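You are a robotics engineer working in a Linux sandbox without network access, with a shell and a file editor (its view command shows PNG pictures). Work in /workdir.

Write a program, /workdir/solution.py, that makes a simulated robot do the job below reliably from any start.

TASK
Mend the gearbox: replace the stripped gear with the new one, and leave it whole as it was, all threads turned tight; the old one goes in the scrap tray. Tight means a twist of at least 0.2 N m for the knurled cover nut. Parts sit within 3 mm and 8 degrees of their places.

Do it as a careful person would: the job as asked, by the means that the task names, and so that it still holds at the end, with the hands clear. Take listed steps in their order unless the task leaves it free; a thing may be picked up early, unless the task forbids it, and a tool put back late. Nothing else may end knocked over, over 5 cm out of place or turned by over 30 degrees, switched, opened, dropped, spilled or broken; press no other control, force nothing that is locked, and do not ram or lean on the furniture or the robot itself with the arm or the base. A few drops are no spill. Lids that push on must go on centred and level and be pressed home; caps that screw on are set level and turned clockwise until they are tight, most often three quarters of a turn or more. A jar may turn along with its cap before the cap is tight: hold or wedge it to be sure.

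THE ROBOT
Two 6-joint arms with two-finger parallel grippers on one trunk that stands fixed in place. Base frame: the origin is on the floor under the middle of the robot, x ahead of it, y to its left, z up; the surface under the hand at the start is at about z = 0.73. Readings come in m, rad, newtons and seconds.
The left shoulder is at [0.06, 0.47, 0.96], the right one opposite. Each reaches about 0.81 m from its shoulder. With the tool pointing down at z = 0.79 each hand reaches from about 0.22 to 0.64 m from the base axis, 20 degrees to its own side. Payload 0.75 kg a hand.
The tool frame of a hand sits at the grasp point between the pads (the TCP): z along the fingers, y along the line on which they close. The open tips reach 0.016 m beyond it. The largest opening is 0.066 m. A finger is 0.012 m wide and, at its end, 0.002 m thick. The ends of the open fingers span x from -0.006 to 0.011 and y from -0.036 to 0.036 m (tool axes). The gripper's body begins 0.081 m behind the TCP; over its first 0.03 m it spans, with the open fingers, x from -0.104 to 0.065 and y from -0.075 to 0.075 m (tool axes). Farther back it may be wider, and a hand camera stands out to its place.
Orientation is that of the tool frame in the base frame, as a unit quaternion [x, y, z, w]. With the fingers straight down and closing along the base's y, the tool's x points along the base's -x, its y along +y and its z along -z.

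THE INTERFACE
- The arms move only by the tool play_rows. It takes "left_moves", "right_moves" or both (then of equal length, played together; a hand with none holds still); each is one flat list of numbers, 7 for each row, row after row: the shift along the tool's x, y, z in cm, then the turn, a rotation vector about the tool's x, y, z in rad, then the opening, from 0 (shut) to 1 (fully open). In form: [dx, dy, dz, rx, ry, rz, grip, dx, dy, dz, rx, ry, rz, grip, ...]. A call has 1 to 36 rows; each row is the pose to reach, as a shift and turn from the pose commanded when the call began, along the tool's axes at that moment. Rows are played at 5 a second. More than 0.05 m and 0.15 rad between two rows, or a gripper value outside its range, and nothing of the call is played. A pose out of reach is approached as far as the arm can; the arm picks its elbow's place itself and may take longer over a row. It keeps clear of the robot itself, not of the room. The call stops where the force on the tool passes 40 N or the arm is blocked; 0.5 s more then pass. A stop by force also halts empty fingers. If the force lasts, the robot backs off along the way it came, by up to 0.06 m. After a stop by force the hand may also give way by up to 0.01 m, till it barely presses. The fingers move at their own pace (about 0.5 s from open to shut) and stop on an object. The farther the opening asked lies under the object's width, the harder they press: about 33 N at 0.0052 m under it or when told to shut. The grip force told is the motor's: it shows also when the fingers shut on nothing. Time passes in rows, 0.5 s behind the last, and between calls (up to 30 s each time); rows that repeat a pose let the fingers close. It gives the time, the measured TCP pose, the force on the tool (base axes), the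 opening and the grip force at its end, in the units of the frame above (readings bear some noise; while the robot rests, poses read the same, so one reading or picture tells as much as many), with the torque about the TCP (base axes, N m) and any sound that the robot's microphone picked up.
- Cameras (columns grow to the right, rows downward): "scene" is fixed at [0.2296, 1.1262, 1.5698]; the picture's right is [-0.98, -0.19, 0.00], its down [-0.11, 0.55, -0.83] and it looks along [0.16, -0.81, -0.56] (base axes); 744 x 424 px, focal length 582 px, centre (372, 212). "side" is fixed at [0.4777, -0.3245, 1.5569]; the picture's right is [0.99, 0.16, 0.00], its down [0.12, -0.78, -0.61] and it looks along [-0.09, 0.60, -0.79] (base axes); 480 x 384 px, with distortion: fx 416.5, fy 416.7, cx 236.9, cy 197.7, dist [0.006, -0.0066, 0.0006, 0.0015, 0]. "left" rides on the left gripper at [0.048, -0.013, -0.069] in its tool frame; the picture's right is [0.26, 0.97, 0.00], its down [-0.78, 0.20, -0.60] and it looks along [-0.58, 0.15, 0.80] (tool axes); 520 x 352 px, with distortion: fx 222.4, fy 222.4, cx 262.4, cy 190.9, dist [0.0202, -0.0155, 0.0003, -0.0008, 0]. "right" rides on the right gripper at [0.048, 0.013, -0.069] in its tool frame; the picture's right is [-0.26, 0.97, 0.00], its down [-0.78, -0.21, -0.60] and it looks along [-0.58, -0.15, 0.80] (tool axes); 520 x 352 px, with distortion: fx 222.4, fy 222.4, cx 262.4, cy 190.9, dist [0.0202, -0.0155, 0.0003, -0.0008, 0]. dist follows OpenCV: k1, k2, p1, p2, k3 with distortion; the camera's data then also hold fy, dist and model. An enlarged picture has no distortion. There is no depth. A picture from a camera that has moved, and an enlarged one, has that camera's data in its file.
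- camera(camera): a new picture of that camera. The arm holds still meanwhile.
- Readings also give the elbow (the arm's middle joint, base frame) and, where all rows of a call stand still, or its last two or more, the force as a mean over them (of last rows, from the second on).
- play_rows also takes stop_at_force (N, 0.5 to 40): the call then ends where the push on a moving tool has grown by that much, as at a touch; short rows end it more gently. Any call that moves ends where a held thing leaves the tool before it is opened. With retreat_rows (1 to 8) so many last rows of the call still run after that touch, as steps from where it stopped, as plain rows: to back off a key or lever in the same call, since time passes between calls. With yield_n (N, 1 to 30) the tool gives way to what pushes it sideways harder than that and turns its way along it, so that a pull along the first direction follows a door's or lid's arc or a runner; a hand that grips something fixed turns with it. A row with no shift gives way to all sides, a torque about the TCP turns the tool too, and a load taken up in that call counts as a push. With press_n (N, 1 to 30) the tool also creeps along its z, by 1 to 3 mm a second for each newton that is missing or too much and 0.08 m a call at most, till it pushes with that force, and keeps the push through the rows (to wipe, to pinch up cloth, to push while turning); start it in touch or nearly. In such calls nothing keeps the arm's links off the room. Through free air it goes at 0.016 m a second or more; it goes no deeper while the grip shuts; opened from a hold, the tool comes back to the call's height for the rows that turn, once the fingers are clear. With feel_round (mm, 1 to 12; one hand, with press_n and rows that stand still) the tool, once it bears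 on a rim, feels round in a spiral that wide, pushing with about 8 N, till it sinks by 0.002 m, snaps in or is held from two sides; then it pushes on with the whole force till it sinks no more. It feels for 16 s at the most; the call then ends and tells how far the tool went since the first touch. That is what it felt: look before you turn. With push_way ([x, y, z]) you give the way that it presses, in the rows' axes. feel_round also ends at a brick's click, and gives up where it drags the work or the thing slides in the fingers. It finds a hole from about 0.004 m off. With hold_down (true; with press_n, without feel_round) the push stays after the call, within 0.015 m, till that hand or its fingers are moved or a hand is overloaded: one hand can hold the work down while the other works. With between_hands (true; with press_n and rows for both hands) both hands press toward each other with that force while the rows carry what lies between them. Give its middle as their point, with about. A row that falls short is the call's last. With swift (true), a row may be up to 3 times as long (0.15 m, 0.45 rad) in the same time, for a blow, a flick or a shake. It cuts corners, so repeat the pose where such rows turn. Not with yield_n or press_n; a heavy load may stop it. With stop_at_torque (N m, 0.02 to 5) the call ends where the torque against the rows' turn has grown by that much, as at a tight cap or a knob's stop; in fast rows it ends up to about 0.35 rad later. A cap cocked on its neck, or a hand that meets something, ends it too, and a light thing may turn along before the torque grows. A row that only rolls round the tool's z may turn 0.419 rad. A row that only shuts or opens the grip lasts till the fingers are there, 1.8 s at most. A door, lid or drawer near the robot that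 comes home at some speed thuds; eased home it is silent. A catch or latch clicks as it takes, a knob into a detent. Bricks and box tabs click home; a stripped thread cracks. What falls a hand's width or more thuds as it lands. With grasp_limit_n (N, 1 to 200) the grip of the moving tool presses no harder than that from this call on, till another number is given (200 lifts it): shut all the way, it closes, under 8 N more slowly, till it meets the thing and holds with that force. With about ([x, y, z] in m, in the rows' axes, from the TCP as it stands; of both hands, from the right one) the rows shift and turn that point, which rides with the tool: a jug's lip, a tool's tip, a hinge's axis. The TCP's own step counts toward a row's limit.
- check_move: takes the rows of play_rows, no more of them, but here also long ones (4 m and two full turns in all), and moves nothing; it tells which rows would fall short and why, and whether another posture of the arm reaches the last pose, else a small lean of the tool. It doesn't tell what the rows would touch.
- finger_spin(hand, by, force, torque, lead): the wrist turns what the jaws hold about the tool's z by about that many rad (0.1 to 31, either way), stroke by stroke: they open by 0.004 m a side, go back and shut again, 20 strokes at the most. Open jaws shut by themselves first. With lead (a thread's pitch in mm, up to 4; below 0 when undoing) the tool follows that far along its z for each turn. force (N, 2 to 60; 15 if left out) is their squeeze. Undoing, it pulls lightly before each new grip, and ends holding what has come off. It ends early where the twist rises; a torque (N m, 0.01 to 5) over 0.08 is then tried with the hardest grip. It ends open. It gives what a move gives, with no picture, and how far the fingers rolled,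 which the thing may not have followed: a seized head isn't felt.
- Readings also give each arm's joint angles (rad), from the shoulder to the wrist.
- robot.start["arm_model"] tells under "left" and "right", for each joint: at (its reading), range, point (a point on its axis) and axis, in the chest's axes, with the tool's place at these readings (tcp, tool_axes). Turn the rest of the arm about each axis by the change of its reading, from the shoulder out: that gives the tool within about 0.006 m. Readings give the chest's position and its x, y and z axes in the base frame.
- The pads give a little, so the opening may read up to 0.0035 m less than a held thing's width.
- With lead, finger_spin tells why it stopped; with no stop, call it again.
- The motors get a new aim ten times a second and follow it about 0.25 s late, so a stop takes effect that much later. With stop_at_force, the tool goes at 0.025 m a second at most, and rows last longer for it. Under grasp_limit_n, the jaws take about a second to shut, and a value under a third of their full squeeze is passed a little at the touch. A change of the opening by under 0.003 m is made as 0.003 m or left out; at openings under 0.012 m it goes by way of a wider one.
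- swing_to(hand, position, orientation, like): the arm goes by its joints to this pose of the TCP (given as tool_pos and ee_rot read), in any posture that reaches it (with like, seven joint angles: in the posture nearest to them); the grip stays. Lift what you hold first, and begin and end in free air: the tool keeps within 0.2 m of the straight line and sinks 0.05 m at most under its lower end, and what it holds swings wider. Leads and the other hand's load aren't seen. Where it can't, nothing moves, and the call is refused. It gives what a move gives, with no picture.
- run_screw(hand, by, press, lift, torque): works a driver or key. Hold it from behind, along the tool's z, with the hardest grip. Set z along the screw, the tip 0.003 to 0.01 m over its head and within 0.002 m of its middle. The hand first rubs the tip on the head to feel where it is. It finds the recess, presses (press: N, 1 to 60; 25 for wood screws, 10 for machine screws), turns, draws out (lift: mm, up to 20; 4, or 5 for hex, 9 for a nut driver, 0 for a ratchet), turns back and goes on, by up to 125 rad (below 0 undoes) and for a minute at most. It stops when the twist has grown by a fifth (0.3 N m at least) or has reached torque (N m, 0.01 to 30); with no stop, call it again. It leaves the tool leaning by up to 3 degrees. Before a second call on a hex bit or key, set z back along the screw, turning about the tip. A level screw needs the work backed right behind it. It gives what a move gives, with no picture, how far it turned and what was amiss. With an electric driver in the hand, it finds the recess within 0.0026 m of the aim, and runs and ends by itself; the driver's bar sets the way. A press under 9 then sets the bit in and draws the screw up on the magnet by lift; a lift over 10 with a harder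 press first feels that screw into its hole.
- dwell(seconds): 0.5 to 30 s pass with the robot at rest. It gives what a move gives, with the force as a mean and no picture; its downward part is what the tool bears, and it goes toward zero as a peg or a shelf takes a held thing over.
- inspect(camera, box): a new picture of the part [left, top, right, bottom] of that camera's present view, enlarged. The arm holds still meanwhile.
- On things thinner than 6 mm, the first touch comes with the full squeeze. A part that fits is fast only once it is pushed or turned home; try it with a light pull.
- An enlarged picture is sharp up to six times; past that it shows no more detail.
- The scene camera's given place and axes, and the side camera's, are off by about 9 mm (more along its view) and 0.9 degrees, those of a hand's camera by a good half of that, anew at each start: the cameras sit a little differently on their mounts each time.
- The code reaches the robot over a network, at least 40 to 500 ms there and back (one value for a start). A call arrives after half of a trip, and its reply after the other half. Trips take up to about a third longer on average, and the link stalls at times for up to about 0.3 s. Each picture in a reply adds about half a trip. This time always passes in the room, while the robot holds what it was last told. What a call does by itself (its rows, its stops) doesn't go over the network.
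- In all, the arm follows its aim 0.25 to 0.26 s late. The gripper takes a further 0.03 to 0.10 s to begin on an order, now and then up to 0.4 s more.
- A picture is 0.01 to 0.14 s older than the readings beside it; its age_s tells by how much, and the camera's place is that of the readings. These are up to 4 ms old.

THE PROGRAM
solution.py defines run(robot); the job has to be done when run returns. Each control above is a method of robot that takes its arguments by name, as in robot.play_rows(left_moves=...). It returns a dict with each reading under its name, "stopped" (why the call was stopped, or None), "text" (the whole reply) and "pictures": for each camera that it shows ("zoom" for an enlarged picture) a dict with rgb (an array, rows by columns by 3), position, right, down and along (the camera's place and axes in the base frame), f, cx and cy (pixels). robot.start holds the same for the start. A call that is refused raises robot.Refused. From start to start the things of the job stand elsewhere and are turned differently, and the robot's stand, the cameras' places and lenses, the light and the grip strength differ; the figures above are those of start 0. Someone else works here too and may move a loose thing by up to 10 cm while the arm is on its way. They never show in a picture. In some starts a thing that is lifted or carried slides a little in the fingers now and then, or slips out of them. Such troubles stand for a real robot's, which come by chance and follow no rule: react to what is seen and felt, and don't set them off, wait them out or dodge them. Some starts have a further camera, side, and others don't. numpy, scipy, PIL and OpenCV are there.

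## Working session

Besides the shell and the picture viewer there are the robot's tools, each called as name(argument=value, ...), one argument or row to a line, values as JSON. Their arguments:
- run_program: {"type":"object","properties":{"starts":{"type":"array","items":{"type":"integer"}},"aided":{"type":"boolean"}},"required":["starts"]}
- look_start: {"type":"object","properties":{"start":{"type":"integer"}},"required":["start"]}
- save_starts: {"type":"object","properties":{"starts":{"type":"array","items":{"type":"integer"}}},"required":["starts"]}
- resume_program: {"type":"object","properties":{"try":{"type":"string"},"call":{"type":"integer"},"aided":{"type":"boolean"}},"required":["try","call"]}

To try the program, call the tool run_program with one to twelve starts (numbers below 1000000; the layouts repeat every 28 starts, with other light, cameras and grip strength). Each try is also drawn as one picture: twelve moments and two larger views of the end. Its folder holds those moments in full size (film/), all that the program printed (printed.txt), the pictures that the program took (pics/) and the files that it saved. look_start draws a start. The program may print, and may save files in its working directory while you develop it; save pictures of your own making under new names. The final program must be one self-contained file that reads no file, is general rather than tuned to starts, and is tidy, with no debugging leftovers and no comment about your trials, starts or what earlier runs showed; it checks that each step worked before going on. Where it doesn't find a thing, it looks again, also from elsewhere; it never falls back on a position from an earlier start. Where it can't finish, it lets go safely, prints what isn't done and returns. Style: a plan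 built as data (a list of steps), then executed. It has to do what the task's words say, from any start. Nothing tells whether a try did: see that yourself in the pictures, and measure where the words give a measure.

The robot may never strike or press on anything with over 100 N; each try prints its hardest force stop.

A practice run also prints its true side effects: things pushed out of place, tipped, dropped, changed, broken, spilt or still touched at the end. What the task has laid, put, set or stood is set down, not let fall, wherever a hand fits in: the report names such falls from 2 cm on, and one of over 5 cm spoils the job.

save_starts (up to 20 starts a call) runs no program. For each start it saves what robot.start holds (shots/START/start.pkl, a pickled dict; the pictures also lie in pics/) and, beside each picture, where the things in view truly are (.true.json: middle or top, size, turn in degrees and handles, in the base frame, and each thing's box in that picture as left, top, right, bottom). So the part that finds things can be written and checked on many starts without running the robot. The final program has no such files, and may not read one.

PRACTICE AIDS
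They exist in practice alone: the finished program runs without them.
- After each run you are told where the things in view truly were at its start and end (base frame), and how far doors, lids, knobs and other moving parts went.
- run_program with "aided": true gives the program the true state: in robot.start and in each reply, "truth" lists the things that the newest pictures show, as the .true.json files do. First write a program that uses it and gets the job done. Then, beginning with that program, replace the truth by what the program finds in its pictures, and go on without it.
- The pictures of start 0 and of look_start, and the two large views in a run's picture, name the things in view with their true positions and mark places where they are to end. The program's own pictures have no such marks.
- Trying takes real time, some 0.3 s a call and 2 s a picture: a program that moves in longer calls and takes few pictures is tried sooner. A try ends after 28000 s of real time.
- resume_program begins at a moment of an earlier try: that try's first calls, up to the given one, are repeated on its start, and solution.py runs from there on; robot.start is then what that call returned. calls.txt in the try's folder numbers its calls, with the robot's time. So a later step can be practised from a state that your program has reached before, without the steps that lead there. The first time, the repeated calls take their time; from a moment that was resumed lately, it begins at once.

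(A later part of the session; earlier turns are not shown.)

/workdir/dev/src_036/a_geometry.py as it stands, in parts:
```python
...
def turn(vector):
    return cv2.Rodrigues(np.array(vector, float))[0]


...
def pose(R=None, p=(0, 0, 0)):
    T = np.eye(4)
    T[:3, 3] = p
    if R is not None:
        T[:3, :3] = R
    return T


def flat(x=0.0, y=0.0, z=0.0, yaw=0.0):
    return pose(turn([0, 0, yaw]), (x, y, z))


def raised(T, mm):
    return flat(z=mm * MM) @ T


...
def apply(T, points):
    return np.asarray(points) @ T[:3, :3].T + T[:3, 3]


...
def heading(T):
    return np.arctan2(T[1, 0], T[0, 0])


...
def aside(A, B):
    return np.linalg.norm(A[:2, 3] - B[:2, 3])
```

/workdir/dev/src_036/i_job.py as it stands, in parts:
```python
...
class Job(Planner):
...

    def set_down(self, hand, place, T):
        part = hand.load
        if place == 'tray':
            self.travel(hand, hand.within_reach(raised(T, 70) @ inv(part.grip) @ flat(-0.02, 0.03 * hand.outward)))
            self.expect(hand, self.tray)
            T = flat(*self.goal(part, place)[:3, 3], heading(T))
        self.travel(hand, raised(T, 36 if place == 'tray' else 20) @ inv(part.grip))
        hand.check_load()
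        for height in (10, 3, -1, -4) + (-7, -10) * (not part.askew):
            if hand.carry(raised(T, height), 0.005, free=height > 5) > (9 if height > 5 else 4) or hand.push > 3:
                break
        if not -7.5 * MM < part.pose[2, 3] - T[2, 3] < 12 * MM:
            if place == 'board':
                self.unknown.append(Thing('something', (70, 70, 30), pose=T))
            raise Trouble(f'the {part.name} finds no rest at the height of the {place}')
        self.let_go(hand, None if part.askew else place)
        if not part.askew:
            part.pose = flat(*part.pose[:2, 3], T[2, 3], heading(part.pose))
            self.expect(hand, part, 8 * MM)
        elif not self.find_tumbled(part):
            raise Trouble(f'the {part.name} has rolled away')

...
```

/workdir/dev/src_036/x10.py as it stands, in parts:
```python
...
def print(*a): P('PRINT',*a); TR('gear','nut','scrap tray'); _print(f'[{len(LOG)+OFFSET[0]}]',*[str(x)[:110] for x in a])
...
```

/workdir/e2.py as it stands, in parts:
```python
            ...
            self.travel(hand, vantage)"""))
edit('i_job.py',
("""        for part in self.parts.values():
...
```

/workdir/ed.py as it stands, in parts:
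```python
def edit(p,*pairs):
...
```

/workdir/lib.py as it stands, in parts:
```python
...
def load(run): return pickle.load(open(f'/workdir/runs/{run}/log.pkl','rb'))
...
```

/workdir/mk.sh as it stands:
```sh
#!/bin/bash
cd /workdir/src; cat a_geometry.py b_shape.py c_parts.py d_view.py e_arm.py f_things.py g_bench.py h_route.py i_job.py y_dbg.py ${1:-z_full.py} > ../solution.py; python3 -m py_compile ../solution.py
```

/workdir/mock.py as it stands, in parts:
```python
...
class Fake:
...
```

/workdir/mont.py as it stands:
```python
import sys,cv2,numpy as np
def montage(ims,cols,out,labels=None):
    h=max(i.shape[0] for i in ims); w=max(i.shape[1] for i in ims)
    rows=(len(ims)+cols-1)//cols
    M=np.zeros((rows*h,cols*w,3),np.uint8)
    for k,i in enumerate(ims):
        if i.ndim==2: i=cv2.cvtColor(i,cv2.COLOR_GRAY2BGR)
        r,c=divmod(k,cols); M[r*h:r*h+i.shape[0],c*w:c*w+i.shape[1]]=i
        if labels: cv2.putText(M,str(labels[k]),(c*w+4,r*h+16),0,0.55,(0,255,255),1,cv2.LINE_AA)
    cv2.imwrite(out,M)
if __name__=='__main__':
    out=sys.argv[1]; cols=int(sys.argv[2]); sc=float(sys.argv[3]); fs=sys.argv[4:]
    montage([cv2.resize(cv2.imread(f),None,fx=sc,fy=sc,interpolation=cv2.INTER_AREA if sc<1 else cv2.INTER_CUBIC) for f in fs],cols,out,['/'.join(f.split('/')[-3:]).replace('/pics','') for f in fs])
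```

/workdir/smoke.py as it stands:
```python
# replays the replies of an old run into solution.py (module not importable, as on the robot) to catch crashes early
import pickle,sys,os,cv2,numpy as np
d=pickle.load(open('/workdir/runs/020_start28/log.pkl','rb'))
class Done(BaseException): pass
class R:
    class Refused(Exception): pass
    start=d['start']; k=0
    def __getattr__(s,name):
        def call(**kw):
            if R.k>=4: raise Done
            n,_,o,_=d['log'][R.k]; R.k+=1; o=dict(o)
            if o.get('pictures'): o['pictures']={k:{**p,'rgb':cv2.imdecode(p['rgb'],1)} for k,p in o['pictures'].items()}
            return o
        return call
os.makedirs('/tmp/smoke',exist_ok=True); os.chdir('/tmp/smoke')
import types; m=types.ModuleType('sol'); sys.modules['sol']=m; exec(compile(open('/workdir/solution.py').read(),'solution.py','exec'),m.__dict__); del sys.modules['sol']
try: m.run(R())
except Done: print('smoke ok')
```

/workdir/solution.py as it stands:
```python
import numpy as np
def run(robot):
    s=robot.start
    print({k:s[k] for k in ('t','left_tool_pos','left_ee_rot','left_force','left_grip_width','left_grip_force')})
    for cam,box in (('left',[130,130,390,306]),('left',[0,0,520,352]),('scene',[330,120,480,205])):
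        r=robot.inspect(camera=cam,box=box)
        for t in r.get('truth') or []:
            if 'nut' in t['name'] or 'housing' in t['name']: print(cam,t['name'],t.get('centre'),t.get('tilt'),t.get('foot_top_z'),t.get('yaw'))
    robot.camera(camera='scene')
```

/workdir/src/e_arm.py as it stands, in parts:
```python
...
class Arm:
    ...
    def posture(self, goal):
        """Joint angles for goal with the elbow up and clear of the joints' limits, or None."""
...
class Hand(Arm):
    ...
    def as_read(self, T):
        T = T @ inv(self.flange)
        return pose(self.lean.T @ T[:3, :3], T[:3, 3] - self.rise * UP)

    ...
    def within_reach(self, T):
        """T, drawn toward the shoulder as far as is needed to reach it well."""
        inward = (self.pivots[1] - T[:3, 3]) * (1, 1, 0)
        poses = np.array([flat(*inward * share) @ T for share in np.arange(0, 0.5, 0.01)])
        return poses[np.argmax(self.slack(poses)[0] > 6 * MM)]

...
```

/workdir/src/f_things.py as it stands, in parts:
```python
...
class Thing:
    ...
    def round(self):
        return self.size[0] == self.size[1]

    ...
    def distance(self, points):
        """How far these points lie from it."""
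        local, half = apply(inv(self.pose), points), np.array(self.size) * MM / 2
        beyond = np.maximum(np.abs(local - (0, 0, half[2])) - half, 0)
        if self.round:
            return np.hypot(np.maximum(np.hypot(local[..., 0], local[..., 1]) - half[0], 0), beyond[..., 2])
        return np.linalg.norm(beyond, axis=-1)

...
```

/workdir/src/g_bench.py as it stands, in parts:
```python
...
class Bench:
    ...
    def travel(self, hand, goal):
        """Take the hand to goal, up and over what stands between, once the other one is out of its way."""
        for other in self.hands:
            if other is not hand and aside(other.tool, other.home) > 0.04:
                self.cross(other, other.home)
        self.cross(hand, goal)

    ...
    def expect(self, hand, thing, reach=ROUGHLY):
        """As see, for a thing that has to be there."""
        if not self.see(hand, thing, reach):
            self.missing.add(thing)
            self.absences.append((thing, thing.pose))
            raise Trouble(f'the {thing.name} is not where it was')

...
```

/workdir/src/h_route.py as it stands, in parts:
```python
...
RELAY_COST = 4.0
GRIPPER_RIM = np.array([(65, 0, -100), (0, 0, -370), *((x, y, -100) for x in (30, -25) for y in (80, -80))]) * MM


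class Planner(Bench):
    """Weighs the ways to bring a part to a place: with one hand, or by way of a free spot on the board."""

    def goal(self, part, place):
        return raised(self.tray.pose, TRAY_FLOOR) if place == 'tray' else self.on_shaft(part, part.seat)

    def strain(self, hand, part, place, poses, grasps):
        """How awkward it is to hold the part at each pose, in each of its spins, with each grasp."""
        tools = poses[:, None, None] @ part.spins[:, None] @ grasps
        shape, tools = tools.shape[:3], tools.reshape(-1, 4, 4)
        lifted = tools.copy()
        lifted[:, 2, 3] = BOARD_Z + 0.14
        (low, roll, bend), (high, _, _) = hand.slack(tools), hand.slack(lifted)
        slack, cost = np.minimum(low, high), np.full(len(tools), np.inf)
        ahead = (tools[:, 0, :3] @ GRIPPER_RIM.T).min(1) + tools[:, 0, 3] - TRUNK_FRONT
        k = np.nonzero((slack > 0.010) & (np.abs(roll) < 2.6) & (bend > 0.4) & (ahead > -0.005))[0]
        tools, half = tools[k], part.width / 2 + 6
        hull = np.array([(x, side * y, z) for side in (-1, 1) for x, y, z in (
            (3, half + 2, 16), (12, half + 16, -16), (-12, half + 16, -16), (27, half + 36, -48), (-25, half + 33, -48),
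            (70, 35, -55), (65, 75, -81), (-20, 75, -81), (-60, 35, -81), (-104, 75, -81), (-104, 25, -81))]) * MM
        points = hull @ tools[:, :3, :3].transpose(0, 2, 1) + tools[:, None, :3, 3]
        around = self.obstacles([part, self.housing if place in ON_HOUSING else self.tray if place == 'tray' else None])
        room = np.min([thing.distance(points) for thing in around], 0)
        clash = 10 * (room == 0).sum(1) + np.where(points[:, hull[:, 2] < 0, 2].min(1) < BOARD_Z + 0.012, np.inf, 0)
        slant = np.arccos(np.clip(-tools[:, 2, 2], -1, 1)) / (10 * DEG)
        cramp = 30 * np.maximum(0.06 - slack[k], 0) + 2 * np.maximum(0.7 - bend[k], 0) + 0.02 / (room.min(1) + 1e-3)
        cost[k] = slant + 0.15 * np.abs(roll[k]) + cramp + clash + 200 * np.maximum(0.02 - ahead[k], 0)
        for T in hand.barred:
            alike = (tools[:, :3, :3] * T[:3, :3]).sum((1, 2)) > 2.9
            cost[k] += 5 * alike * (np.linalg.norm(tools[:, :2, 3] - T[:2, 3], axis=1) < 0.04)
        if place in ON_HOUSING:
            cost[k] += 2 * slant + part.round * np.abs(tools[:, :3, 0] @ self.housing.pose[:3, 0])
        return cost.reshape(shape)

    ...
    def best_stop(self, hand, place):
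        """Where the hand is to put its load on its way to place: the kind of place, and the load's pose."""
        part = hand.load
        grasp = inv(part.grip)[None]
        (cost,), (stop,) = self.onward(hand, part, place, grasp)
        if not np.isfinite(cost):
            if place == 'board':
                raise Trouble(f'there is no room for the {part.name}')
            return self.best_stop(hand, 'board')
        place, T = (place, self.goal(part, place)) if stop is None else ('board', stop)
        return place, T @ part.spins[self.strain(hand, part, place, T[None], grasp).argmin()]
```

resume_program(
  try="036_start181",
  call=505,
  aided=true,
)

```text
start 181: the program ran to its end; ended at 922 s after 4 calls; force stops 0; side effects: none; picture: runs/038_start181/film.png
truly, at the start (base frame, m): gearbox housing middle [0.477, 0.078, 0.783], turned -135.0 degrees; gear cover middle [0.477, 0.078, 0.81], turned -135.0 degrees; motor pinion middle [0.502, 0.104, 0.792], turned -135.0 degrees; new gear middle [0.49, -0.046, 0.755], turned 99.0 degrees; output gear middle [0.452, 0.053, 0.792], turned -135.0 degrees; knurled cover nut middle [0.477, 0.078, 0.821], turned -135.0 degrees; stripped gear middle [0.477, 0.078, 0.792], turned -135.0 degrees; scrap top [0.46, -0.164, 0.746], turned -89.0 degrees; scrap tray middle [0.46, -0.164, 0.753], turned -89.0 degrees; grey project board middle [0.446, 0.086, 0.736], turned -89.0 degrees
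truly, at the end (base frame, m): gearbox housing middle [0.477, 0.078, 0.783], turned -135.0 degrees; gear cover middle [0.477, 0.078, 0.81], turned -135.0 degrees; motor pinion middle [0.503, 0.103, 0.792], turned -127.0 degrees; new gear middle [0.477, 0.078, 0.792], turned 113.0 degrees; output gear middle [0.452, 0.052, 0.792], turned 163.0 degrees; knurled cover nut middle [0.588, 0.015, 0.749], turned 169.0 degrees; stripped gear middle [0.459, -0.167, 0.759], turned -173.0 degrees; scrap top [0.46, -0.164, 0.746], turned -89.0 degrees; grey project board middle [0.446, 0.086, 0.736], turned -89.0 degrees; gearbox leaflet middle [0.729, 0.036, 0.863], turned -89.0 degrees; scrap tray middle [0.46, -0.164, 0.753], turned -89.0 degrees
{'t': 921.5, 'left_tool_pos': [0.481, 0.0717, 0.8444], 'left_ee_rot': [0.368, 0.93, 0.013, 0.021], 'left_force': [7.1, -7.9, 1.2], 'left_grip_width': 0.0368, 'left_grip_force': 0.1}
left gearbox housing [0.477, 0.078, 0.783] 0 [0.742, 0.824] -135.0
left knurled cover nut [0.592, 0.015, 0.752] 22 [0.739, 0.765] 164.0
left gearbox housing [0.477, 0.078, 0.783] 0 [0.742, 0.824] -135.0
left knurled cover nut [0.589, 0.015, 0.75] 3 [0.742, 0.758] 169.0
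scene gearbox housing [0.477, 0.078, 0.783] 0 [0.742, 0.824] -135.0
scene knurled cover nut [0.588, 0.015, 0.749] 0 [0.742, 0.757] 169.0
```

```bash
cd /workdir && cat > t49.py <<'E'
import pickle,glob,re,numpy as np,sys
np.set_printoptions(precision=1,suppress=True,linewidth=200)
rows=[]
for d in sorted(glob.glob('runs/029_*')+glob.glob('runs/030_*')+glob.glob('runs/031_*')+glob.glob('runs/034_*')):
    txt=open(d+'/log.txt').read()
    st={int(m.group(2)):int(m.group(1)) for m in re.finditer(r'\[(\d+)\] ==== step (\d+)',txt)}
    if 13 not in st: continue
    L=pickle.load(open(d+'/log.pkl','rb'))['log']
    for k,name in ((9,'new'),(10,'out'),(11,'cov'),(12,'nut')):
        c=[i for i in range(st[k],st[k+1]) if L[i][0]=='play_rows' and 'grasp_limit_n' in L[i][1]]
        i=c[-2]; side='left' if 'left_moves' in L[i][1] else 'right'
        p=[np.array(L[j][2][side+'_tool_pos'])*1e3 for j in (i-2,i-1,i)]
        f=[np.array(L[j][2][side+'_force']) for j in (i-2,i-1,i)]
        rows.append((name,d[5:],p[1]-p[0],p[2]-p[1],f[0],f[1],np.hypot(p[0][0]-60,p[0][1]-470*(1 if side=='left' else -1))))
pickle.dump(rows,open('/tmp/r49.pkl','wb'))
for name in ('new','out','cov','nut'):
    R=[r for r in rows if r[0]==name]; a=np.array([r[2] for r in R]); b=np.array([r[3] for r in R])
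    print(name,len(R),'dz go',np.percentile(a[:,2],[0,10,50,90,100]),'dz jaws',np.percentile(b[:,2],[0,10,50,90,100]),'side go',np.percentile(np.hypot(*a[:,:2].T),[50,90,100]),'side jaws',np.percentile(np.hypot(*b[:,:2].T),[50,90,100]))
for r in sorted([r for r in rows if r[0]=='nut'],key=lambda r:-(r[2][2]+r[3][2]))[:8]: print(r[1],r[2],r[3],r[4],r[5],round(r[6]))
E
python3 t49.py
```

```text
new 45 dz go [-1.2  0.   0.1  0.3  1. ] dz jaws [-0.4 -0.1  0.1  0.3  1.8] side go [0.1 0.3 0.5] side jaws [0.3 0.8 1.1]
out 45 dz go [0.  0.  0.1 0.4 1. ] dz jaws [-1.8  0.   0.1  0.2  0.5] side go [0.1 0.3 0.5] side jaws [0.2 0.7 1.3]
cov 45 dz go [-0.4  0.   0.1  0.3  2.3] dz jaws [-1.4 -0.1  0.1  0.1  0.3] side go [0.1 0.4 0.8] side jaws [0.3 0.9 1.6]
nut 45 dz go [-0.1  0.   0.1  0.3  0.9] dz jaws [-5.5 -0.3  0.   0.1  1.2] side go [0.1 0.3 0.6] side jaws [0.3 0.8 1.4]
029_start128 [-0.2  0.   0.9] [0.4 0.3 0.7] [-1.6 -2.4 -1.4] [-3.7 -6.2 -1.4] 509
031_start153 [-0.1  0.   0.1] [ 0.3 -0.2  1.2] [ 10.9 -10.6   6.8] [ 5.5 -5.6  2.7] 577
030_start133 [ 0.5 -0.3  0.8] [ 0.3 -0.3 -0.1] [-8.2  8.8 -3. ] [-1.9  2.7 -1.1] 457
031_start146 [-0.1  0.   0.6] [0.1 0.1 0.1] [ 1.4 -1.1  0.7] [-5.8  5.7 -1.1] 523
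029_start120 [-0.2 -0.2  0.4] [0.1 0.  0. ] [1.7 5.2 0.1] [-3.1 -4.7 -4.5] 548
029_start121 [ 0.  -0.1  0.2] [ 0.1 -0.2  0.2] [ 0.6 -1.1 -1.2] [-3.8  4.  -1.4] 483
034_start166 [-0.5  0.2  0.3] [ 0.5 -0.3  0.1] [ 2.3 -4.1 -0.3] [-6.   7.1 -3.2] 571
030_start137 [-0.1  0.2  0.2] [ 1.2 -0.1  0.1] [-3.5  3.5 -0.6] [-2.2  2.6 -1.4] 411
```

resume_program(
  try="036_start181",
  call=504,
  aided=true,
)

```text
start 181: the program ran to its end; ended at 921 s after 4 calls; force stops 0; side effects: kd nut is still touched; picture: runs/039_start181/film.png
truly, at the start (base frame, m): gearbox housing middle [0.477, 0.078, 0.783], turned -135.0 degrees; gear cover middle [0.477, 0.078, 0.81], turned -135.0 degrees; motor pinion middle [0.502, 0.104, 0.792], turned -135.0 degrees; new gear middle [0.49, -0.046, 0.755], turned 99.0 degrees; output gear middle [0.452, 0.053, 0.792], turned -135.0 degrees; knurled cover nut middle [0.477, 0.078, 0.821], turned -135.0 degrees; stripped gear middle [0.477, 0.078, 0.792], turned -135.0 degrees; scrap top [0.46, -0.164, 0.746], turned -89.0 degrees; scrap tray middle [0.46, -0.164, 0.753], turned -89.0 degrees; grey project board middle [0.446, 0.086, 0.736], turned -89.0 degrees
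truly, at the end (base frame, m): gearbox housing middle [0.477, 0.078, 0.783], turned -135.0 degrees; gear cover middle [0.477, 0.078, 0.81], turned -135.0 degrees; motor pinion middle [0.503, 0.103, 0.792], turned -127.0 degrees; new gear middle [0.477, 0.078, 0.792], turned 113.0 degrees; output gear middle [0.452, 0.052, 0.792], turned 163.0 degrees; knurled cover nut middle [0.478, 0.077, 0.832], turned -135.0 degrees; stripped gear middle [0.459, -0.167, 0.759], turned -173.0 degrees; scrap top [0.46, -0.164, 0.746], turned -89.0 degrees; grey project board middle [0.446, 0.086, 0.736], turned -89.0 degrees; gearbox leaflet middle [0.729, 0.036, 0.863], turned -89.0 degrees; scrap tray middle [0.46, -0.164, 0.753], turned -89.0 degrees
{'t': 920.5, 'left_tool_pos': [0.4804, 0.0723, 0.8444], 'left_ee_rot': [0.368, 0.93, 0.015, 0.02], 'left_force': [-10.4, 9.1, -1.3], 'left_grip_width': 0.0248, 'left_grip_force': 33.6}
left gearbox housing [0.477, 0.078, 0.783] 0 [0.742, 0.824] -135.0
left knurled cover nut [0.478, 0.077, 0.832] 0 [0.824, 0.839] -135.0
left gearbox housing [0.477, 0.078, 0.783] 0 [0.742, 0.824] -135.0
left knurled cover nut [0.478, 0.077, 0.832] 0 [0.824, 0.839] -135.0
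scene gearbox housing [0.477, 0.078, 0.783] 0 [0.742, 0.824] -135.0
scene knurled cover nut [0.478, 0.077, 0.832] 0 [0.824, 0.839] -135.0
```

```bash
cd /workdir && cp dev/final_036.py solution.py; P=runs/036_start187; ls $P/pics | grep png | sed 's/_zoom.png//' | awk '$1>200 && $1<330' | tr '\n' ' '; echo; sed -n '215,275p' $P/calls.txt | awk '{printf "%s %s %s | ", $1,$2,substr($4,1,4)}'; ls $P/film; cat $P/printed.txt | cut -c1-100
```

```text
202 207 215 220 229 235 239 249 260 261 267 271 282 285 286 288 289 303 304 308 313 320 323 324 326 327 
215 517.8 play | 216 525.4 play | 217 530.7 play | 218 531.1 insp | 219 532.5 insp | 220 534.6 play | 221 539.9 play | 222 546.3 play | 223 548.5 play | 224 548.9 insp | 225 551.7 play | 226 553.0 play | 227 555.3 play | 228 555.7 insp | 229 558.4 play | 230 560.5 play | 231 562.5 play | 232 564.8 play | 233 567.0 play | 234 569.1 play | 235 571.0 play | 236 573.3 play | 237 575.6 play | 238 576.0 insp | 239 580.2 play | 240 584.8 play | 241 585.2 insp | 242 586.3 insp | 243 589.1 play | 244 589.5 insp | 245 590.3 insp | 246 593.1 play | 247 595.2 play | 248 597.6 play | 249 600.1 play | 250 602.9 play | 251 605.8 play | 252 607.9 play | 253 610.0 play | 254 612.1 play | 255 613.4 play | 256 616.3 play | 257 617.7 play | 258 618.1 insp | 259 619.4 insp | 260 622.2 play | 261 625.3 play | 262 627.5 play | 263 627.9 insp | 264 630.5 play | 265 631.8 play | 266 634.2 play | 267 634.5 insp | 268 637.3 play | 269 639.6 play | 270 641.9 play | 271 644.4 play | 272 646.7 play | 273 649.0 play | 274 649.4 insp | 275 653.1 play | 00_0s.png
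01_39s.png
02_83s.png
03_124s.png
04_184s.png
05_260s.png
06_369s.png
07_508s.png
08_703s.png
09_823s.png
10_968s.png
11_1089s.png
Trouble: the left hand stopped: stopped in row 5 (left hand): the held thing left the tool; the comm
Trouble: the cover is not where it was
The gearbox is mended.
```

View /workdir/runs/036_start187/film.png

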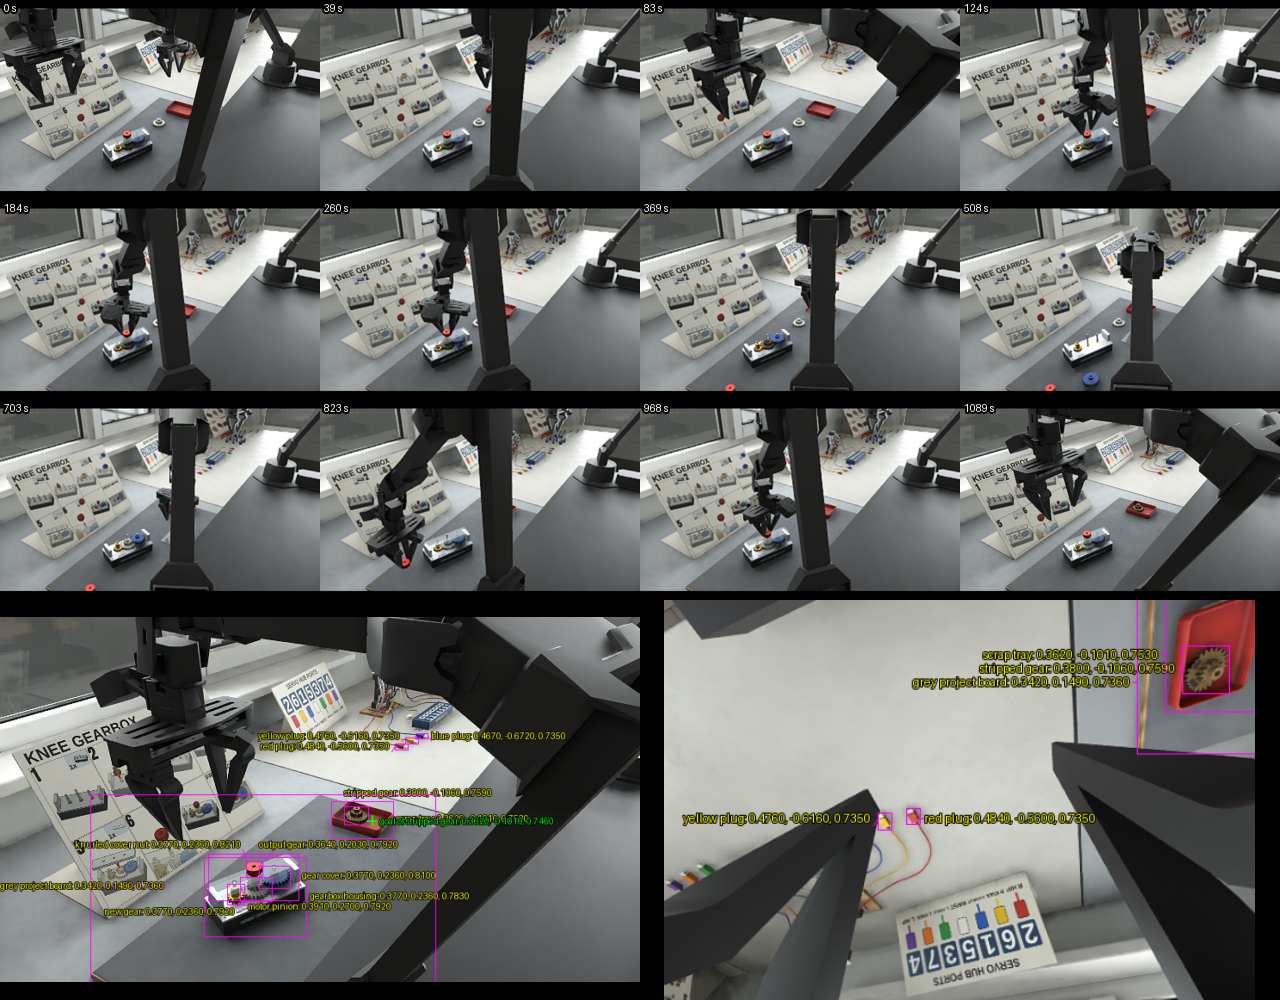

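```bash
cd /workdir && P=runs/036_start187/pics; python3 mont.py v/a.png 3 0.6 $P/{220,229,235,239,249,260}_zoom.png; sed -n '196,220p' runs/036_start187/calls.txt | awk '{printf "%s %s %s | ", $1,$2,substr($4,1,4)}'; cat t45.py | head -30
```

```text
196 473.0 play | 197 474.5 play | 198 476.8 play | 199 477.2 insp | 200 480.0 play | 201 482.1 play | 202 484.4 play | 203 486.4 play | 204 488.9 play | 205 491.8 play | 206 494.5 play | 207 497.2 play | 208 497.6 insp | 209 500.2 play | 210 508.4 play | 211 510.3 play | 212 512.8 play | 213 513.9 play | 214 515.2 play | 215 517.8 play | 216 525.4 play | 217 530.7 play | 218 531.1 insp | 219 532.5 insp | 220 534.6 play | import pickle,glob,re,numpy as np
TN={'nut':'knurled cover nut','cover':'gear cover','output':'output gear','stripped':'stripped gear','new':'new gear'}
for run in sorted(glob.glob('runs/0[23]*')):
    if run[5:8]=='028' : continue
    try: L=open(run+'/log.txt').read().split('\n')
    except: continue
    part=None; ev=[]; st=None
    for l in L:
        if 'DROP' in l: break
        m=re.match(r'\[(\d+)\] GRASP (\w+)',l)
        if m: part=m[2]
        m=re.match(r'\[(\d+)\] ==== step (\d+)',l)
        if m: st=int(m[2]); part='nut' if st in(3,4,13) else part
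        m=re.match(r'\[(\d+)\] PRINT Trouble.*(left the tool|slipped out)',l)
        if m: ev.append((int(m[1]),part,st))
    if not ev: continue
    try: d=pickle.load(open(run+'/log.pkl','rb'))
    except: continue
    for n,p,st in ev:
        n-=d['offset']; H=None; before=after=None
        for i,(_,kw,o,x) in enumerate(d['log']):
            for t in o.get('truth') or []:
                if t['name']=='gearbox housing' and i<n: H=t
                if t['name']==TN[p] and i>=n and after is None: after=t
        o=d['log'][n-1][2]; side='left' if 'left_moves' in d['log'][n-1][1] else 'right'
        if H is None or after is None: print(run[5:],p,st,'?'); continue
        a=np.radians(H['yaw']); R=np.array([[np.cos(a),np.sin(a)],[-np.sin(a),np.cos(a)]])
        f=lambda c:np.r_[R@(np.array(c[:2])-H['centre'][:2]),c[2]-.742]*1e3
        print(run[5:],p,st,np.round(f(o[side+'_tool_pos'])),'->',np.round(f(after['centre'])),after['tilt'])
```

View /workdir/v/a.png

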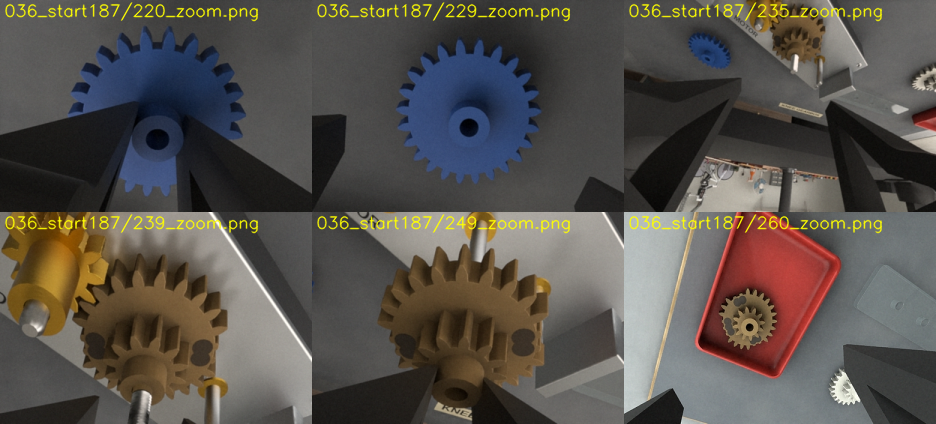

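```bash
cd /workdir && python3 t45.py 2>&1 | sed 's/  */ /g' | tail -40
```

```text
022_start67 output 6 [-161. -1. 128.] -> [-136. 0. 13.] 0
022_start73 output 6 [31. 1. 85.] -> [36. 1. 50.] 0
022_start73 cover 10 [ -19. -168. 115.] -> [ -12. -164. 4.] 0
022_start76 output 6 [ 33. 3. 112.] -> [36. 0. 50.] 0
022_start76 output 6 [ 33. 2. 100.] -> [37. -0. 50.] 0
022_start76 new 8 [ 60. 119. 138.] -> [ 88. 138. 13.] 0
022_start77 output 9 [-120. -88. 54.] -> [-122. -90. 13.] 0
023_start81 output 6 [40. 5. 81.] -> [36. 1. 50.] 0
023_start85 nut 12 [ 12. -11. 95.] -> [ 0. 0. 81.] 5
026_start100 cover 5 [-68. 138. 118.] -> [-67. 139. 4.] 0
026_start95 new 8 [ 97. 88. 118.] -> [96. 87. 13.] 0
026_start98 stripped 7 [ 4. -1. 83.] -> [ 0. 0. 50.] 0
026_start98 new 8 [ 57. 98. 114.] -> [ 50. 102. 13.] 0
026_start98 new 8 [ 5. 26. 134.] -> [ 1. 55. 28.] 58
027_start102 new 10 [ 17. 49. 140.] -> [18. 56. 28.] 55
027_start104 cover 5 [ -1. -1. 103.] -> [ 0. 0. 68.] 0
027_start110 cover 5 [-176. -18. 26.] -> [-168. -23. 4.] 0
027_start110 cover 12 [ 8. -22. 157.] -> [ 132. 3. -738.] 0
027_start111 output 11 [-118. -107. 102.] -> [-115. -108. 13.] 0
030_start138 output 10 [161. 48. 55.] -> [167. 49. 13.] 0
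030_start141 output 7 [36. 7. 97.] -> [36. -0. 58.] 2
031_start143 new 9 [ -6. 10. 150.] -> [18. 61. 14.] 136
031_start153 cover 5 [ -1. 1. 108.] -> [ 0. 0. 68.] 0
031_start153 stripped 8 [165. -30. 60.] -> [162. -26. 13.] 0
032_start162 stripped 8 [-9. -0. 87.] -> [ 0. 0. 50.] 0
033_start158 stripped 8 [ 0. 5. 84.] -> [ 0. 0. 50.] 0
033_start159 stripped 8 [ 41. 25. 154.] -> [ 47. 127. 13.] 0
034_start166 stripped 8 [-1. -3. 91.] -> [ 0. 0. 50.] 0
034_start171 cover 5 [ 47. -111. 115.] -> [ 24. -62. 4.] 0
034_start171 output 7 [39. 1. 83.] -> [36. -1. 50.] 0
034_start171 stripped 8 [ 63. -135. 46.] -> [ 64. -135. 13.] 0
034_start171 output 10 [ 36. -1. 122.] -> [27. -4. 77.] 43
034_start174 output 10 [ -65. -115. 54.] -> [ -63. -118. 13.] 0
035_start171 new 9 [123. 78. 154.] -> [129. 79. 13.] 0
035_start179 cover 5 [-0. 0. 94.] -> [ 0. 0. 68.] 0
035_start179 output 7 [-103. -159. 125.] -> [ -87. -131. 13.] 0
035_start179 stripped 8 [ 1. 1. 113.] -> [-1. -1. 50.] 0
```

```bash
cd /workdir && python3 - <<'E'
from ed import edit
edit('h_route.py',("""GRIPPER_RIM = np.array([(65, 0, -100), (0, 0, -370), *((x, y, -100) for x in (30, -25) for y in (80, -80))]) * MM

""","""GRIPPER_RIM = np.array([(65, 0, -100), (0, 0, -370), *((x, y, -100) for x in (30, -25) for y in (80, -80))]) * MM


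def gripper_hull(part):
    \"\"\"Points on the outside of a gripper whose fingers are open round this part, in the tool's frame.\"\"\"
    half = part.width / 2 + 6
    return np.array([(x, side * y, z) for side in (-1, 1) for x, y, z in (
        (3, half + 2, 16), (12, half + 16, -16), (-12, half + 16, -16), (27, half + 36, -48), (-25, half + 33, -48),
        (70, 35, -55), (65, 75, -81), (-20, 75, -81), (-60, 35, -81), (-104, 75, -81), (-104, 25, -81))]) * MM

"""),
(("        tools, half = tools[k], part.width / 2 + 6","        points = hull @"),"        tools, hull = tools[k], gripper_hull(part)\n"))
edit('i_job.py',("""        part = hand.load
        hand.go(hand.tool, free=False)
        hand.load, part.place = None, place
""","""        \"\"\"Ease the arm and open the fingers; on its seat, the load stays pressed down till they are open.\"\"\"
        part = hand.load
        if place != 'seat':
            hand.go(hand.tool, free=False)
        hand.load, part.place = None, place
"""),
("""    def set_down(self, hand, place, T):
        part = hand.load
        if place == 'tray':
            self.travel(hand, hand.within_reach(raised(T, 70) @ inv(part.grip) @ flat(-0.02, 0.03 * hand.outward)))
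            self.expect(hand, self.tray)
            T = flat(*self.goal(part, place)[:3, 3], heading(T))
""","""    def come_to_tray(self, hand, T):
        \"\"\"Bring the load over the tray, low and from the side where there is room, so that it cannot fall far.\"\"\"
        part = hand.load
        over, way = raised(T, 42) @ inv(part.grip), aside(part.pose, T)
        beside = flat(*(part.pose - T)[:2, 3] * min(1, 0.085 / way)) @ over
        points = apply(beside, np.vstack([gripper_hull(part), apply(part.grip, part.shape.points)]))
        room = min(thing.distance(points).min() for thing in (self.housing, self.behind))
        if room > 0.025 and hand.posture(hand.as_read(beside)) is not None:
            self.travel(hand, beside)
        self.travel(hand, hand.within_reach(over @ flat(-0.02, 0.03 * hand.outward)))
        self.expect(hand, self.tray)

    def set_down(self, hand, place, T):
        part = hand.load
        if place == 'tray':
            self.come_to_tray(hand, T)
            T = flat(*self.goal(part, place)[:3, 3], heading(T))
"""))
E
cat mock.py | head -70; cat src/z_full.py
```

```text
import json,pickle,glob,time,sys
src=''.join(open(f).read() for f in sorted(glob.glob('/workdir/src/[a-i]_*.py')))
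exec(src)
SAG_PER_REACH*=0; PLAY_PER_REACH*=0
def DBG(*a): pass
def P(*a): pass
def show(*a): pass
def STEP(*a): pass
class Fake:
    class Refused(Exception): pass
    def __init__(s,n):
        s.start=pickle.load(open(f'shots/{n}/start.pkl','rb')); s.arm={k:Arm(s,k) for k in('left','right')}
        s.cmd={k:a.read for k,a in s.arm.items()}; s.q={k:a.q for k,a in s.arm.items()}; s.gap={k:66 for k in s.arm}; s.held={k:None for k in s.arm}
        tr={}
        for f in glob.glob(f'shots/{n}/pics/*.true.json'):
            for t in json.load(open(f))['things']: tr[t['name']]=t
        tp=lambda t:flat(*t['centre'][:2],BOARD_Z,np.radians(t['yaw']))
        H=s.H=tp(tr['gearbox housing'])
        s.T={'housing':H,'new gear':tp(tr['new gear']),'scrap tray':tp(tr['scrap tray']) if 'scrap tray' in tr else flat(.36,-.08,BOARD_Z),'board':tp(tr['grey project board']) if 'grey project board' in tr else flat(.37,.17,BOARD_Z,-1.57),
          'nut':H@flat(z=.072),'cover':H@flat(z=.064),'output gear':H@flat(.03615,0,.037),'stripped gear':H@flat(z=.037),'motor pinion':H@flat(-.03615,0,.037)}
        s.parts={p.name:p for p in gearbox_parts()}; s.calls=0; s.t=0; s.free=False; s.pics=0
    def play_rows(s,left_moves=None,right_moves=None,**o):
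        k='left' if left_moves else 'right'; rows=np.reshape(left_moves or right_moves,(-1,7)); A=s.arm[k]; s.calls+=1; s.t+=len(rows)*.2+.8
        prev=base=s.cmd[k]; stopped=None; tz=0
        for r in rows:
            T=base@pose(turn(r[3:6]),r[:3]/100); d,a=apart(prev,T); v=turn_vector((inv(prev)@T)[:3,:3])
            if d>.05 or a>(0.419 if np.hypot(*v[:2])<.01 else .15): raise s.Refused(f'row {d} {a}')
            q=A.solve(T,s.q[k]); assert q is not None and (q>A.limits[:,0]).all() and (q<A.limits[:,1]).all(),('IK',k,q,T[:3,3])
            s.q[k]=q; prev=T
            if s.held[k] and s.held[k][0]=='nut' and not s.free:
                s.T['nut']=raised(s.T['nut'],-v[2]/2/np.pi); h=(s.T['nut'][2,3]-BOARD_Z)/MM
                if h>78: s.T['nut']=raised(s.T['nut'],78-h)
                if h<72:
                    s.T['nut']=raised(s.T['nut'],72-h); tz=.35
                    if 'stop_at_torque' in o: stopped='torque'; break
        s.cmd[k]=T; real=T
        if s.held[k]:
            n,g=s.held[k]; p=s.parts[n]; W=T@g
            if n=='nut' and not s.free:
                if s.T['nut'][2,3]>BOARD_Z+.0779 and W[2,3]>s.T['nut'][2,3]+.002: s.free=True
                else: real=flat(z=s.T['nut'][2,3]-W[2,3])@T
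            if n!='nut' or s.free:
                floor=BOARD_Z+MM*(p.seat if aside(W,s.H)<.045 else 4 if aside(W,s.T['scrap tray'])<.03 else 0)
                real=flat(z=max(0,floor-W[2,3]))@T; s.T[n]=real@g
        if rows[-1,6]>0:
            s.gap[k]=rows[-1,6]*66
            if s.held[k] and s.held[k][0]=='nut' and aside(s.T['nut'],s.H)<.004: s.free=False
            s.held[k]=None
        elif not s.held[k]:
            s.gap[k]=0
            for n,p in s.parts.items():
                if np.linalg.norm(apply(s.T[n],UP*p.hold*MM)-apply(T,PAD))<.006: s.held[k]=(n,inv(T)@s.T[n]); s.gap[k]=p.width-1
        q=A.solve(real,s.q[k]); Q=np.insert(q*A.mirror,2,0)
        return {'stopped':stopped,k+'_joint angles':Q,k+'_tool_pos':real[:3,3],k+'_grip_width':s.gap[k]*MM,k+'_ft_torque':[0,0,tz],k+'_force':[0,0,0]}
def sight(h,thing,guesses,reach,*a,**k):
    F.pics+=1; T=F.T[thing.name]
    return T if min(apart(T,g)[0] for g in guesses)<reach+.006 else None
def view(h,*a,**k): F.pics+=1; return type('V',(),dict(shows=lambda s,p:np.ones(3),project=lambda s,p:p,block=lambda s,p:0))()
Hand.sight=sight; Hand.view=view; Hand.calibrate=lambda h:None
Thing.spot=lambda t,views,c,r,height=0,under=0:[(F.T[t.name],.9)]
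PLAN[:]=[p for p in PLAN if p[1] is not Job.tell_ends_apart]
pk=Job.pick; sd=Job.set_down; mt=Job.mount
tl=lambda T:f'{(np.pi-tilt(T))/DEG:.0f}'.replace('0','',1) if np.pi-tilt(T)<.02 else f'/{(np.pi-tilt(T))/DEG:.0f}'
def pick(s,p,h,g): OUT.append(f'| {h.side[0].upper()}{tl(p.pose@g)} {p.name[:3]}'); pk(s,p,h,g)
def set_down(s,h,pl,T): OUT.append(f'>{"tray" if pl=="tray" else "(%.2f,%.2f)"%tuple(T[:2,3])}'); sd(s,h,pl,T)
def mount(s,h,T): OUT.append('>S'); mt(s,h,T)
Job.pick,Job.set_down,Job.mount=pick,set_down,mount
for n in map(int,sys.argv[1:]):
    F=Fake(n); OUT=[]; t0=time.time(); job=Job(F)
    for h in job.hands: h.sag*=0; h.play*=0; h.aim=h.read
_print=print
def print(*a): P('PRINT',*a); TR('gear','nut','scrap tray'); _print(f'[{len(LOG)+OFFSET[0]}]',*[str(x)[:110] for x in a])
def STEP(job,k,what):
    P('==== step',k,what,'t',getattr(SPY[0],'last',{}).get('t') if LOG else 0); snap(str(k),(job,k)); TR('housing')
def trace(cls,name,fmt):
    f=getattr(cls,name)
    def g(*a,**k):
        r=f(*a,**k); P(fmt(r,*a,**k)); return r
    setattr(cls,name,g)
def lean(h): return f'lean {np.round(turn_vector(h.lean)/DEG,1)} rise {h.rise*1e3:.1f}'
def gripstr(G): return f'{np.round(G[:3,3]*1e3,1)} tiltxy {np.round(np.degrees(np.arcsin(G[:2,2])),1)}'
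trace(Hand,'carry',lambda r,h,T,*a,**k:f' carry z {(T[2,3]-BOARD_Z)*1e3:.1f} err {np.round((h.load.pose-T)[:3,3]*1e3,1)} tilt {tilt(h.load.pose)/DEG:.1f} gap {h.gap:.1f}')
trace(Hand,'check_load',lambda r,h:f' grip {gripstr(h.load.grip)}')
trace(Hand,'look',lambda r,h,*a,**k:f'   {h.side} {lean(h)}')
trace(Hand,'true_up',lambda r,h,*a:f' flange {show(h.flange)}')
trace(Job,'close_on',lambda r,j,h,p,f:f' closed {h.gap:.1f} at {gripstr(inv(h.tool)@p.pose)}')
trace(Job,'best_grasp',lambda r,j,p,pl:f'GRASP {p.name} {r[0].side} {show(p.pose@r[1])}')
trace(Job,'best_stop',lambda r,j,h,pl:f'STOP {r[0]} {show(r[1])}')
trace(Hand,'twist',lambda r,h,c,s,a,*x,**k:f' twist {a} tz {r[h.side+"_ft_torque"][2]} bear {x[1:]} push {h.push} roll {h.q[5]:.2f} gap {h.gap:.1f}')
trace(Hand,'circle',lambda r,h,T,rad:f' CIRCLE {rad} z {(h.load.pose[2,3]-BOARD_Z)*1e3:.1f} err {np.round((h.tool-T)[:3,3]*1e3,1)}')
trace(Hand,'settle',lambda r,h,T,**k:f' settled {np.round((h.tool-T)[:3,3]*1e3,1)}')
trace(Job,'is_off',lambda r,j,h:f' off {r}')
def work(robot):
    if os.path.exists('/workdir/resume.txt') and robot.start['t']>0:
        job,k=unsnap(open('/workdir/resume.txt').read().strip()); execute(job,k)
    else: execute(Job(robot))
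```

```bash
cd /workdir && cat > t50.py <<'E'
import sys
argv=sys.argv[1:]; sys.argv=sys.argv[:1]
exec(open('/workdir/mock.py').read())
pr=Fake.play_rows; HI=[]
def play(s,left_moves=None,right_moves=None,**o):
    k='left' if left_moves else 'right'
    if s.held[k] and s.held[k][0]=='stripped gear':
        for r in np.reshape(left_moves or right_moves,(-1,7)):
            W=s.cmd[k]@pose(turn(r[3:6]),r[:3]/100)@s.held[k][1]
            if job.tray.distance(np.r_[W[:2,3],BOARD_Z])==0: HI.append((W[2,3]-BOARD_Z)/MM-4)
    return pr(s,left_moves,right_moves,**o)
Fake.play_rows=play
res=[]
for n in map(int,argv):
    F=Fake(n); OUT=[]; job=Job(F); HI.clear()
    for h in job.hands: h.sag*=0; h.play*=0; h.aim=h.read
    for k,(what,step,*a) in enumerate(PLAN):
        if what=='fit the new gear': break
        step(job,*a)
    res.append(f'{n}:{max(HI):.0f}({aside(job.tray.pose,job.housing.pose)*1e3:.0f},{OUT[-2][2:6].strip()})')
print(*res)
E
python3 t50.py $(seq 0 27)
```

```text
0:45(255,L/10) 1:101(196,L/10) 2:42(264,R st) 3:51(273,R/28) 4:42(304,R st) 5:101(205,L/10) 6:42(231,R st) 7:42(269,R st) 8:42(263,R st) 9:42(283,R st) 10:42(281,R st) 11:42(292,R st) 12:49(323,L/20) 13:42(243,R st) 14:42(240,R st) 15:42(367,R st) 16:42(268,R st) 17:42(239,R st) 18:96(239,L st) 19:49(337,L/20) 20:42(254,R st) 21:42(379,R st) 22:49(339,L/20) 23:45(341,R/10) 24:49(316,R/20) 25:42(350,R st) 26:111(141,R/28) 27:42(291,R st)
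```

```bash
cd /workdir && rm -f resume.txt; ./mk.sh && python3 smoke.py && python3 mock.py 0 3 13 26 2>&1 | grep -v mended | cut -c1-160
```

```text
smoke ok
0 311 112 797 5s >(0.43,0.43) | L cov >(0.54,0.26) | L out >(0.51,0.41) | L/10 str >tray | L new >S | L out >S | L cov >S | L nut >S
3 317 112 833 4s >(0.30,0.19) | L cov >(0.31,0.04) | L out >(0.31,0.26) | R/28 str >tray | R/28 new >S | L out >S | L cov >S | L nut >S
13 355 122 905 6s >(0.42,0.33) | L cov >(0.40,0.23) | L out >(0.50,0.33) | L str >(0.35,-0.02) | R str >tray | R/10 new >(0.35,-0.02) | L new >S | L out >S | L 
26 310 112 803 5s >(0.47,0.23) | L cov >(0.47,0.15) | R out >(0.43,-0.24) | R/28 str >tray | R new >S | R out >S | L cov >S | L nut >S
```

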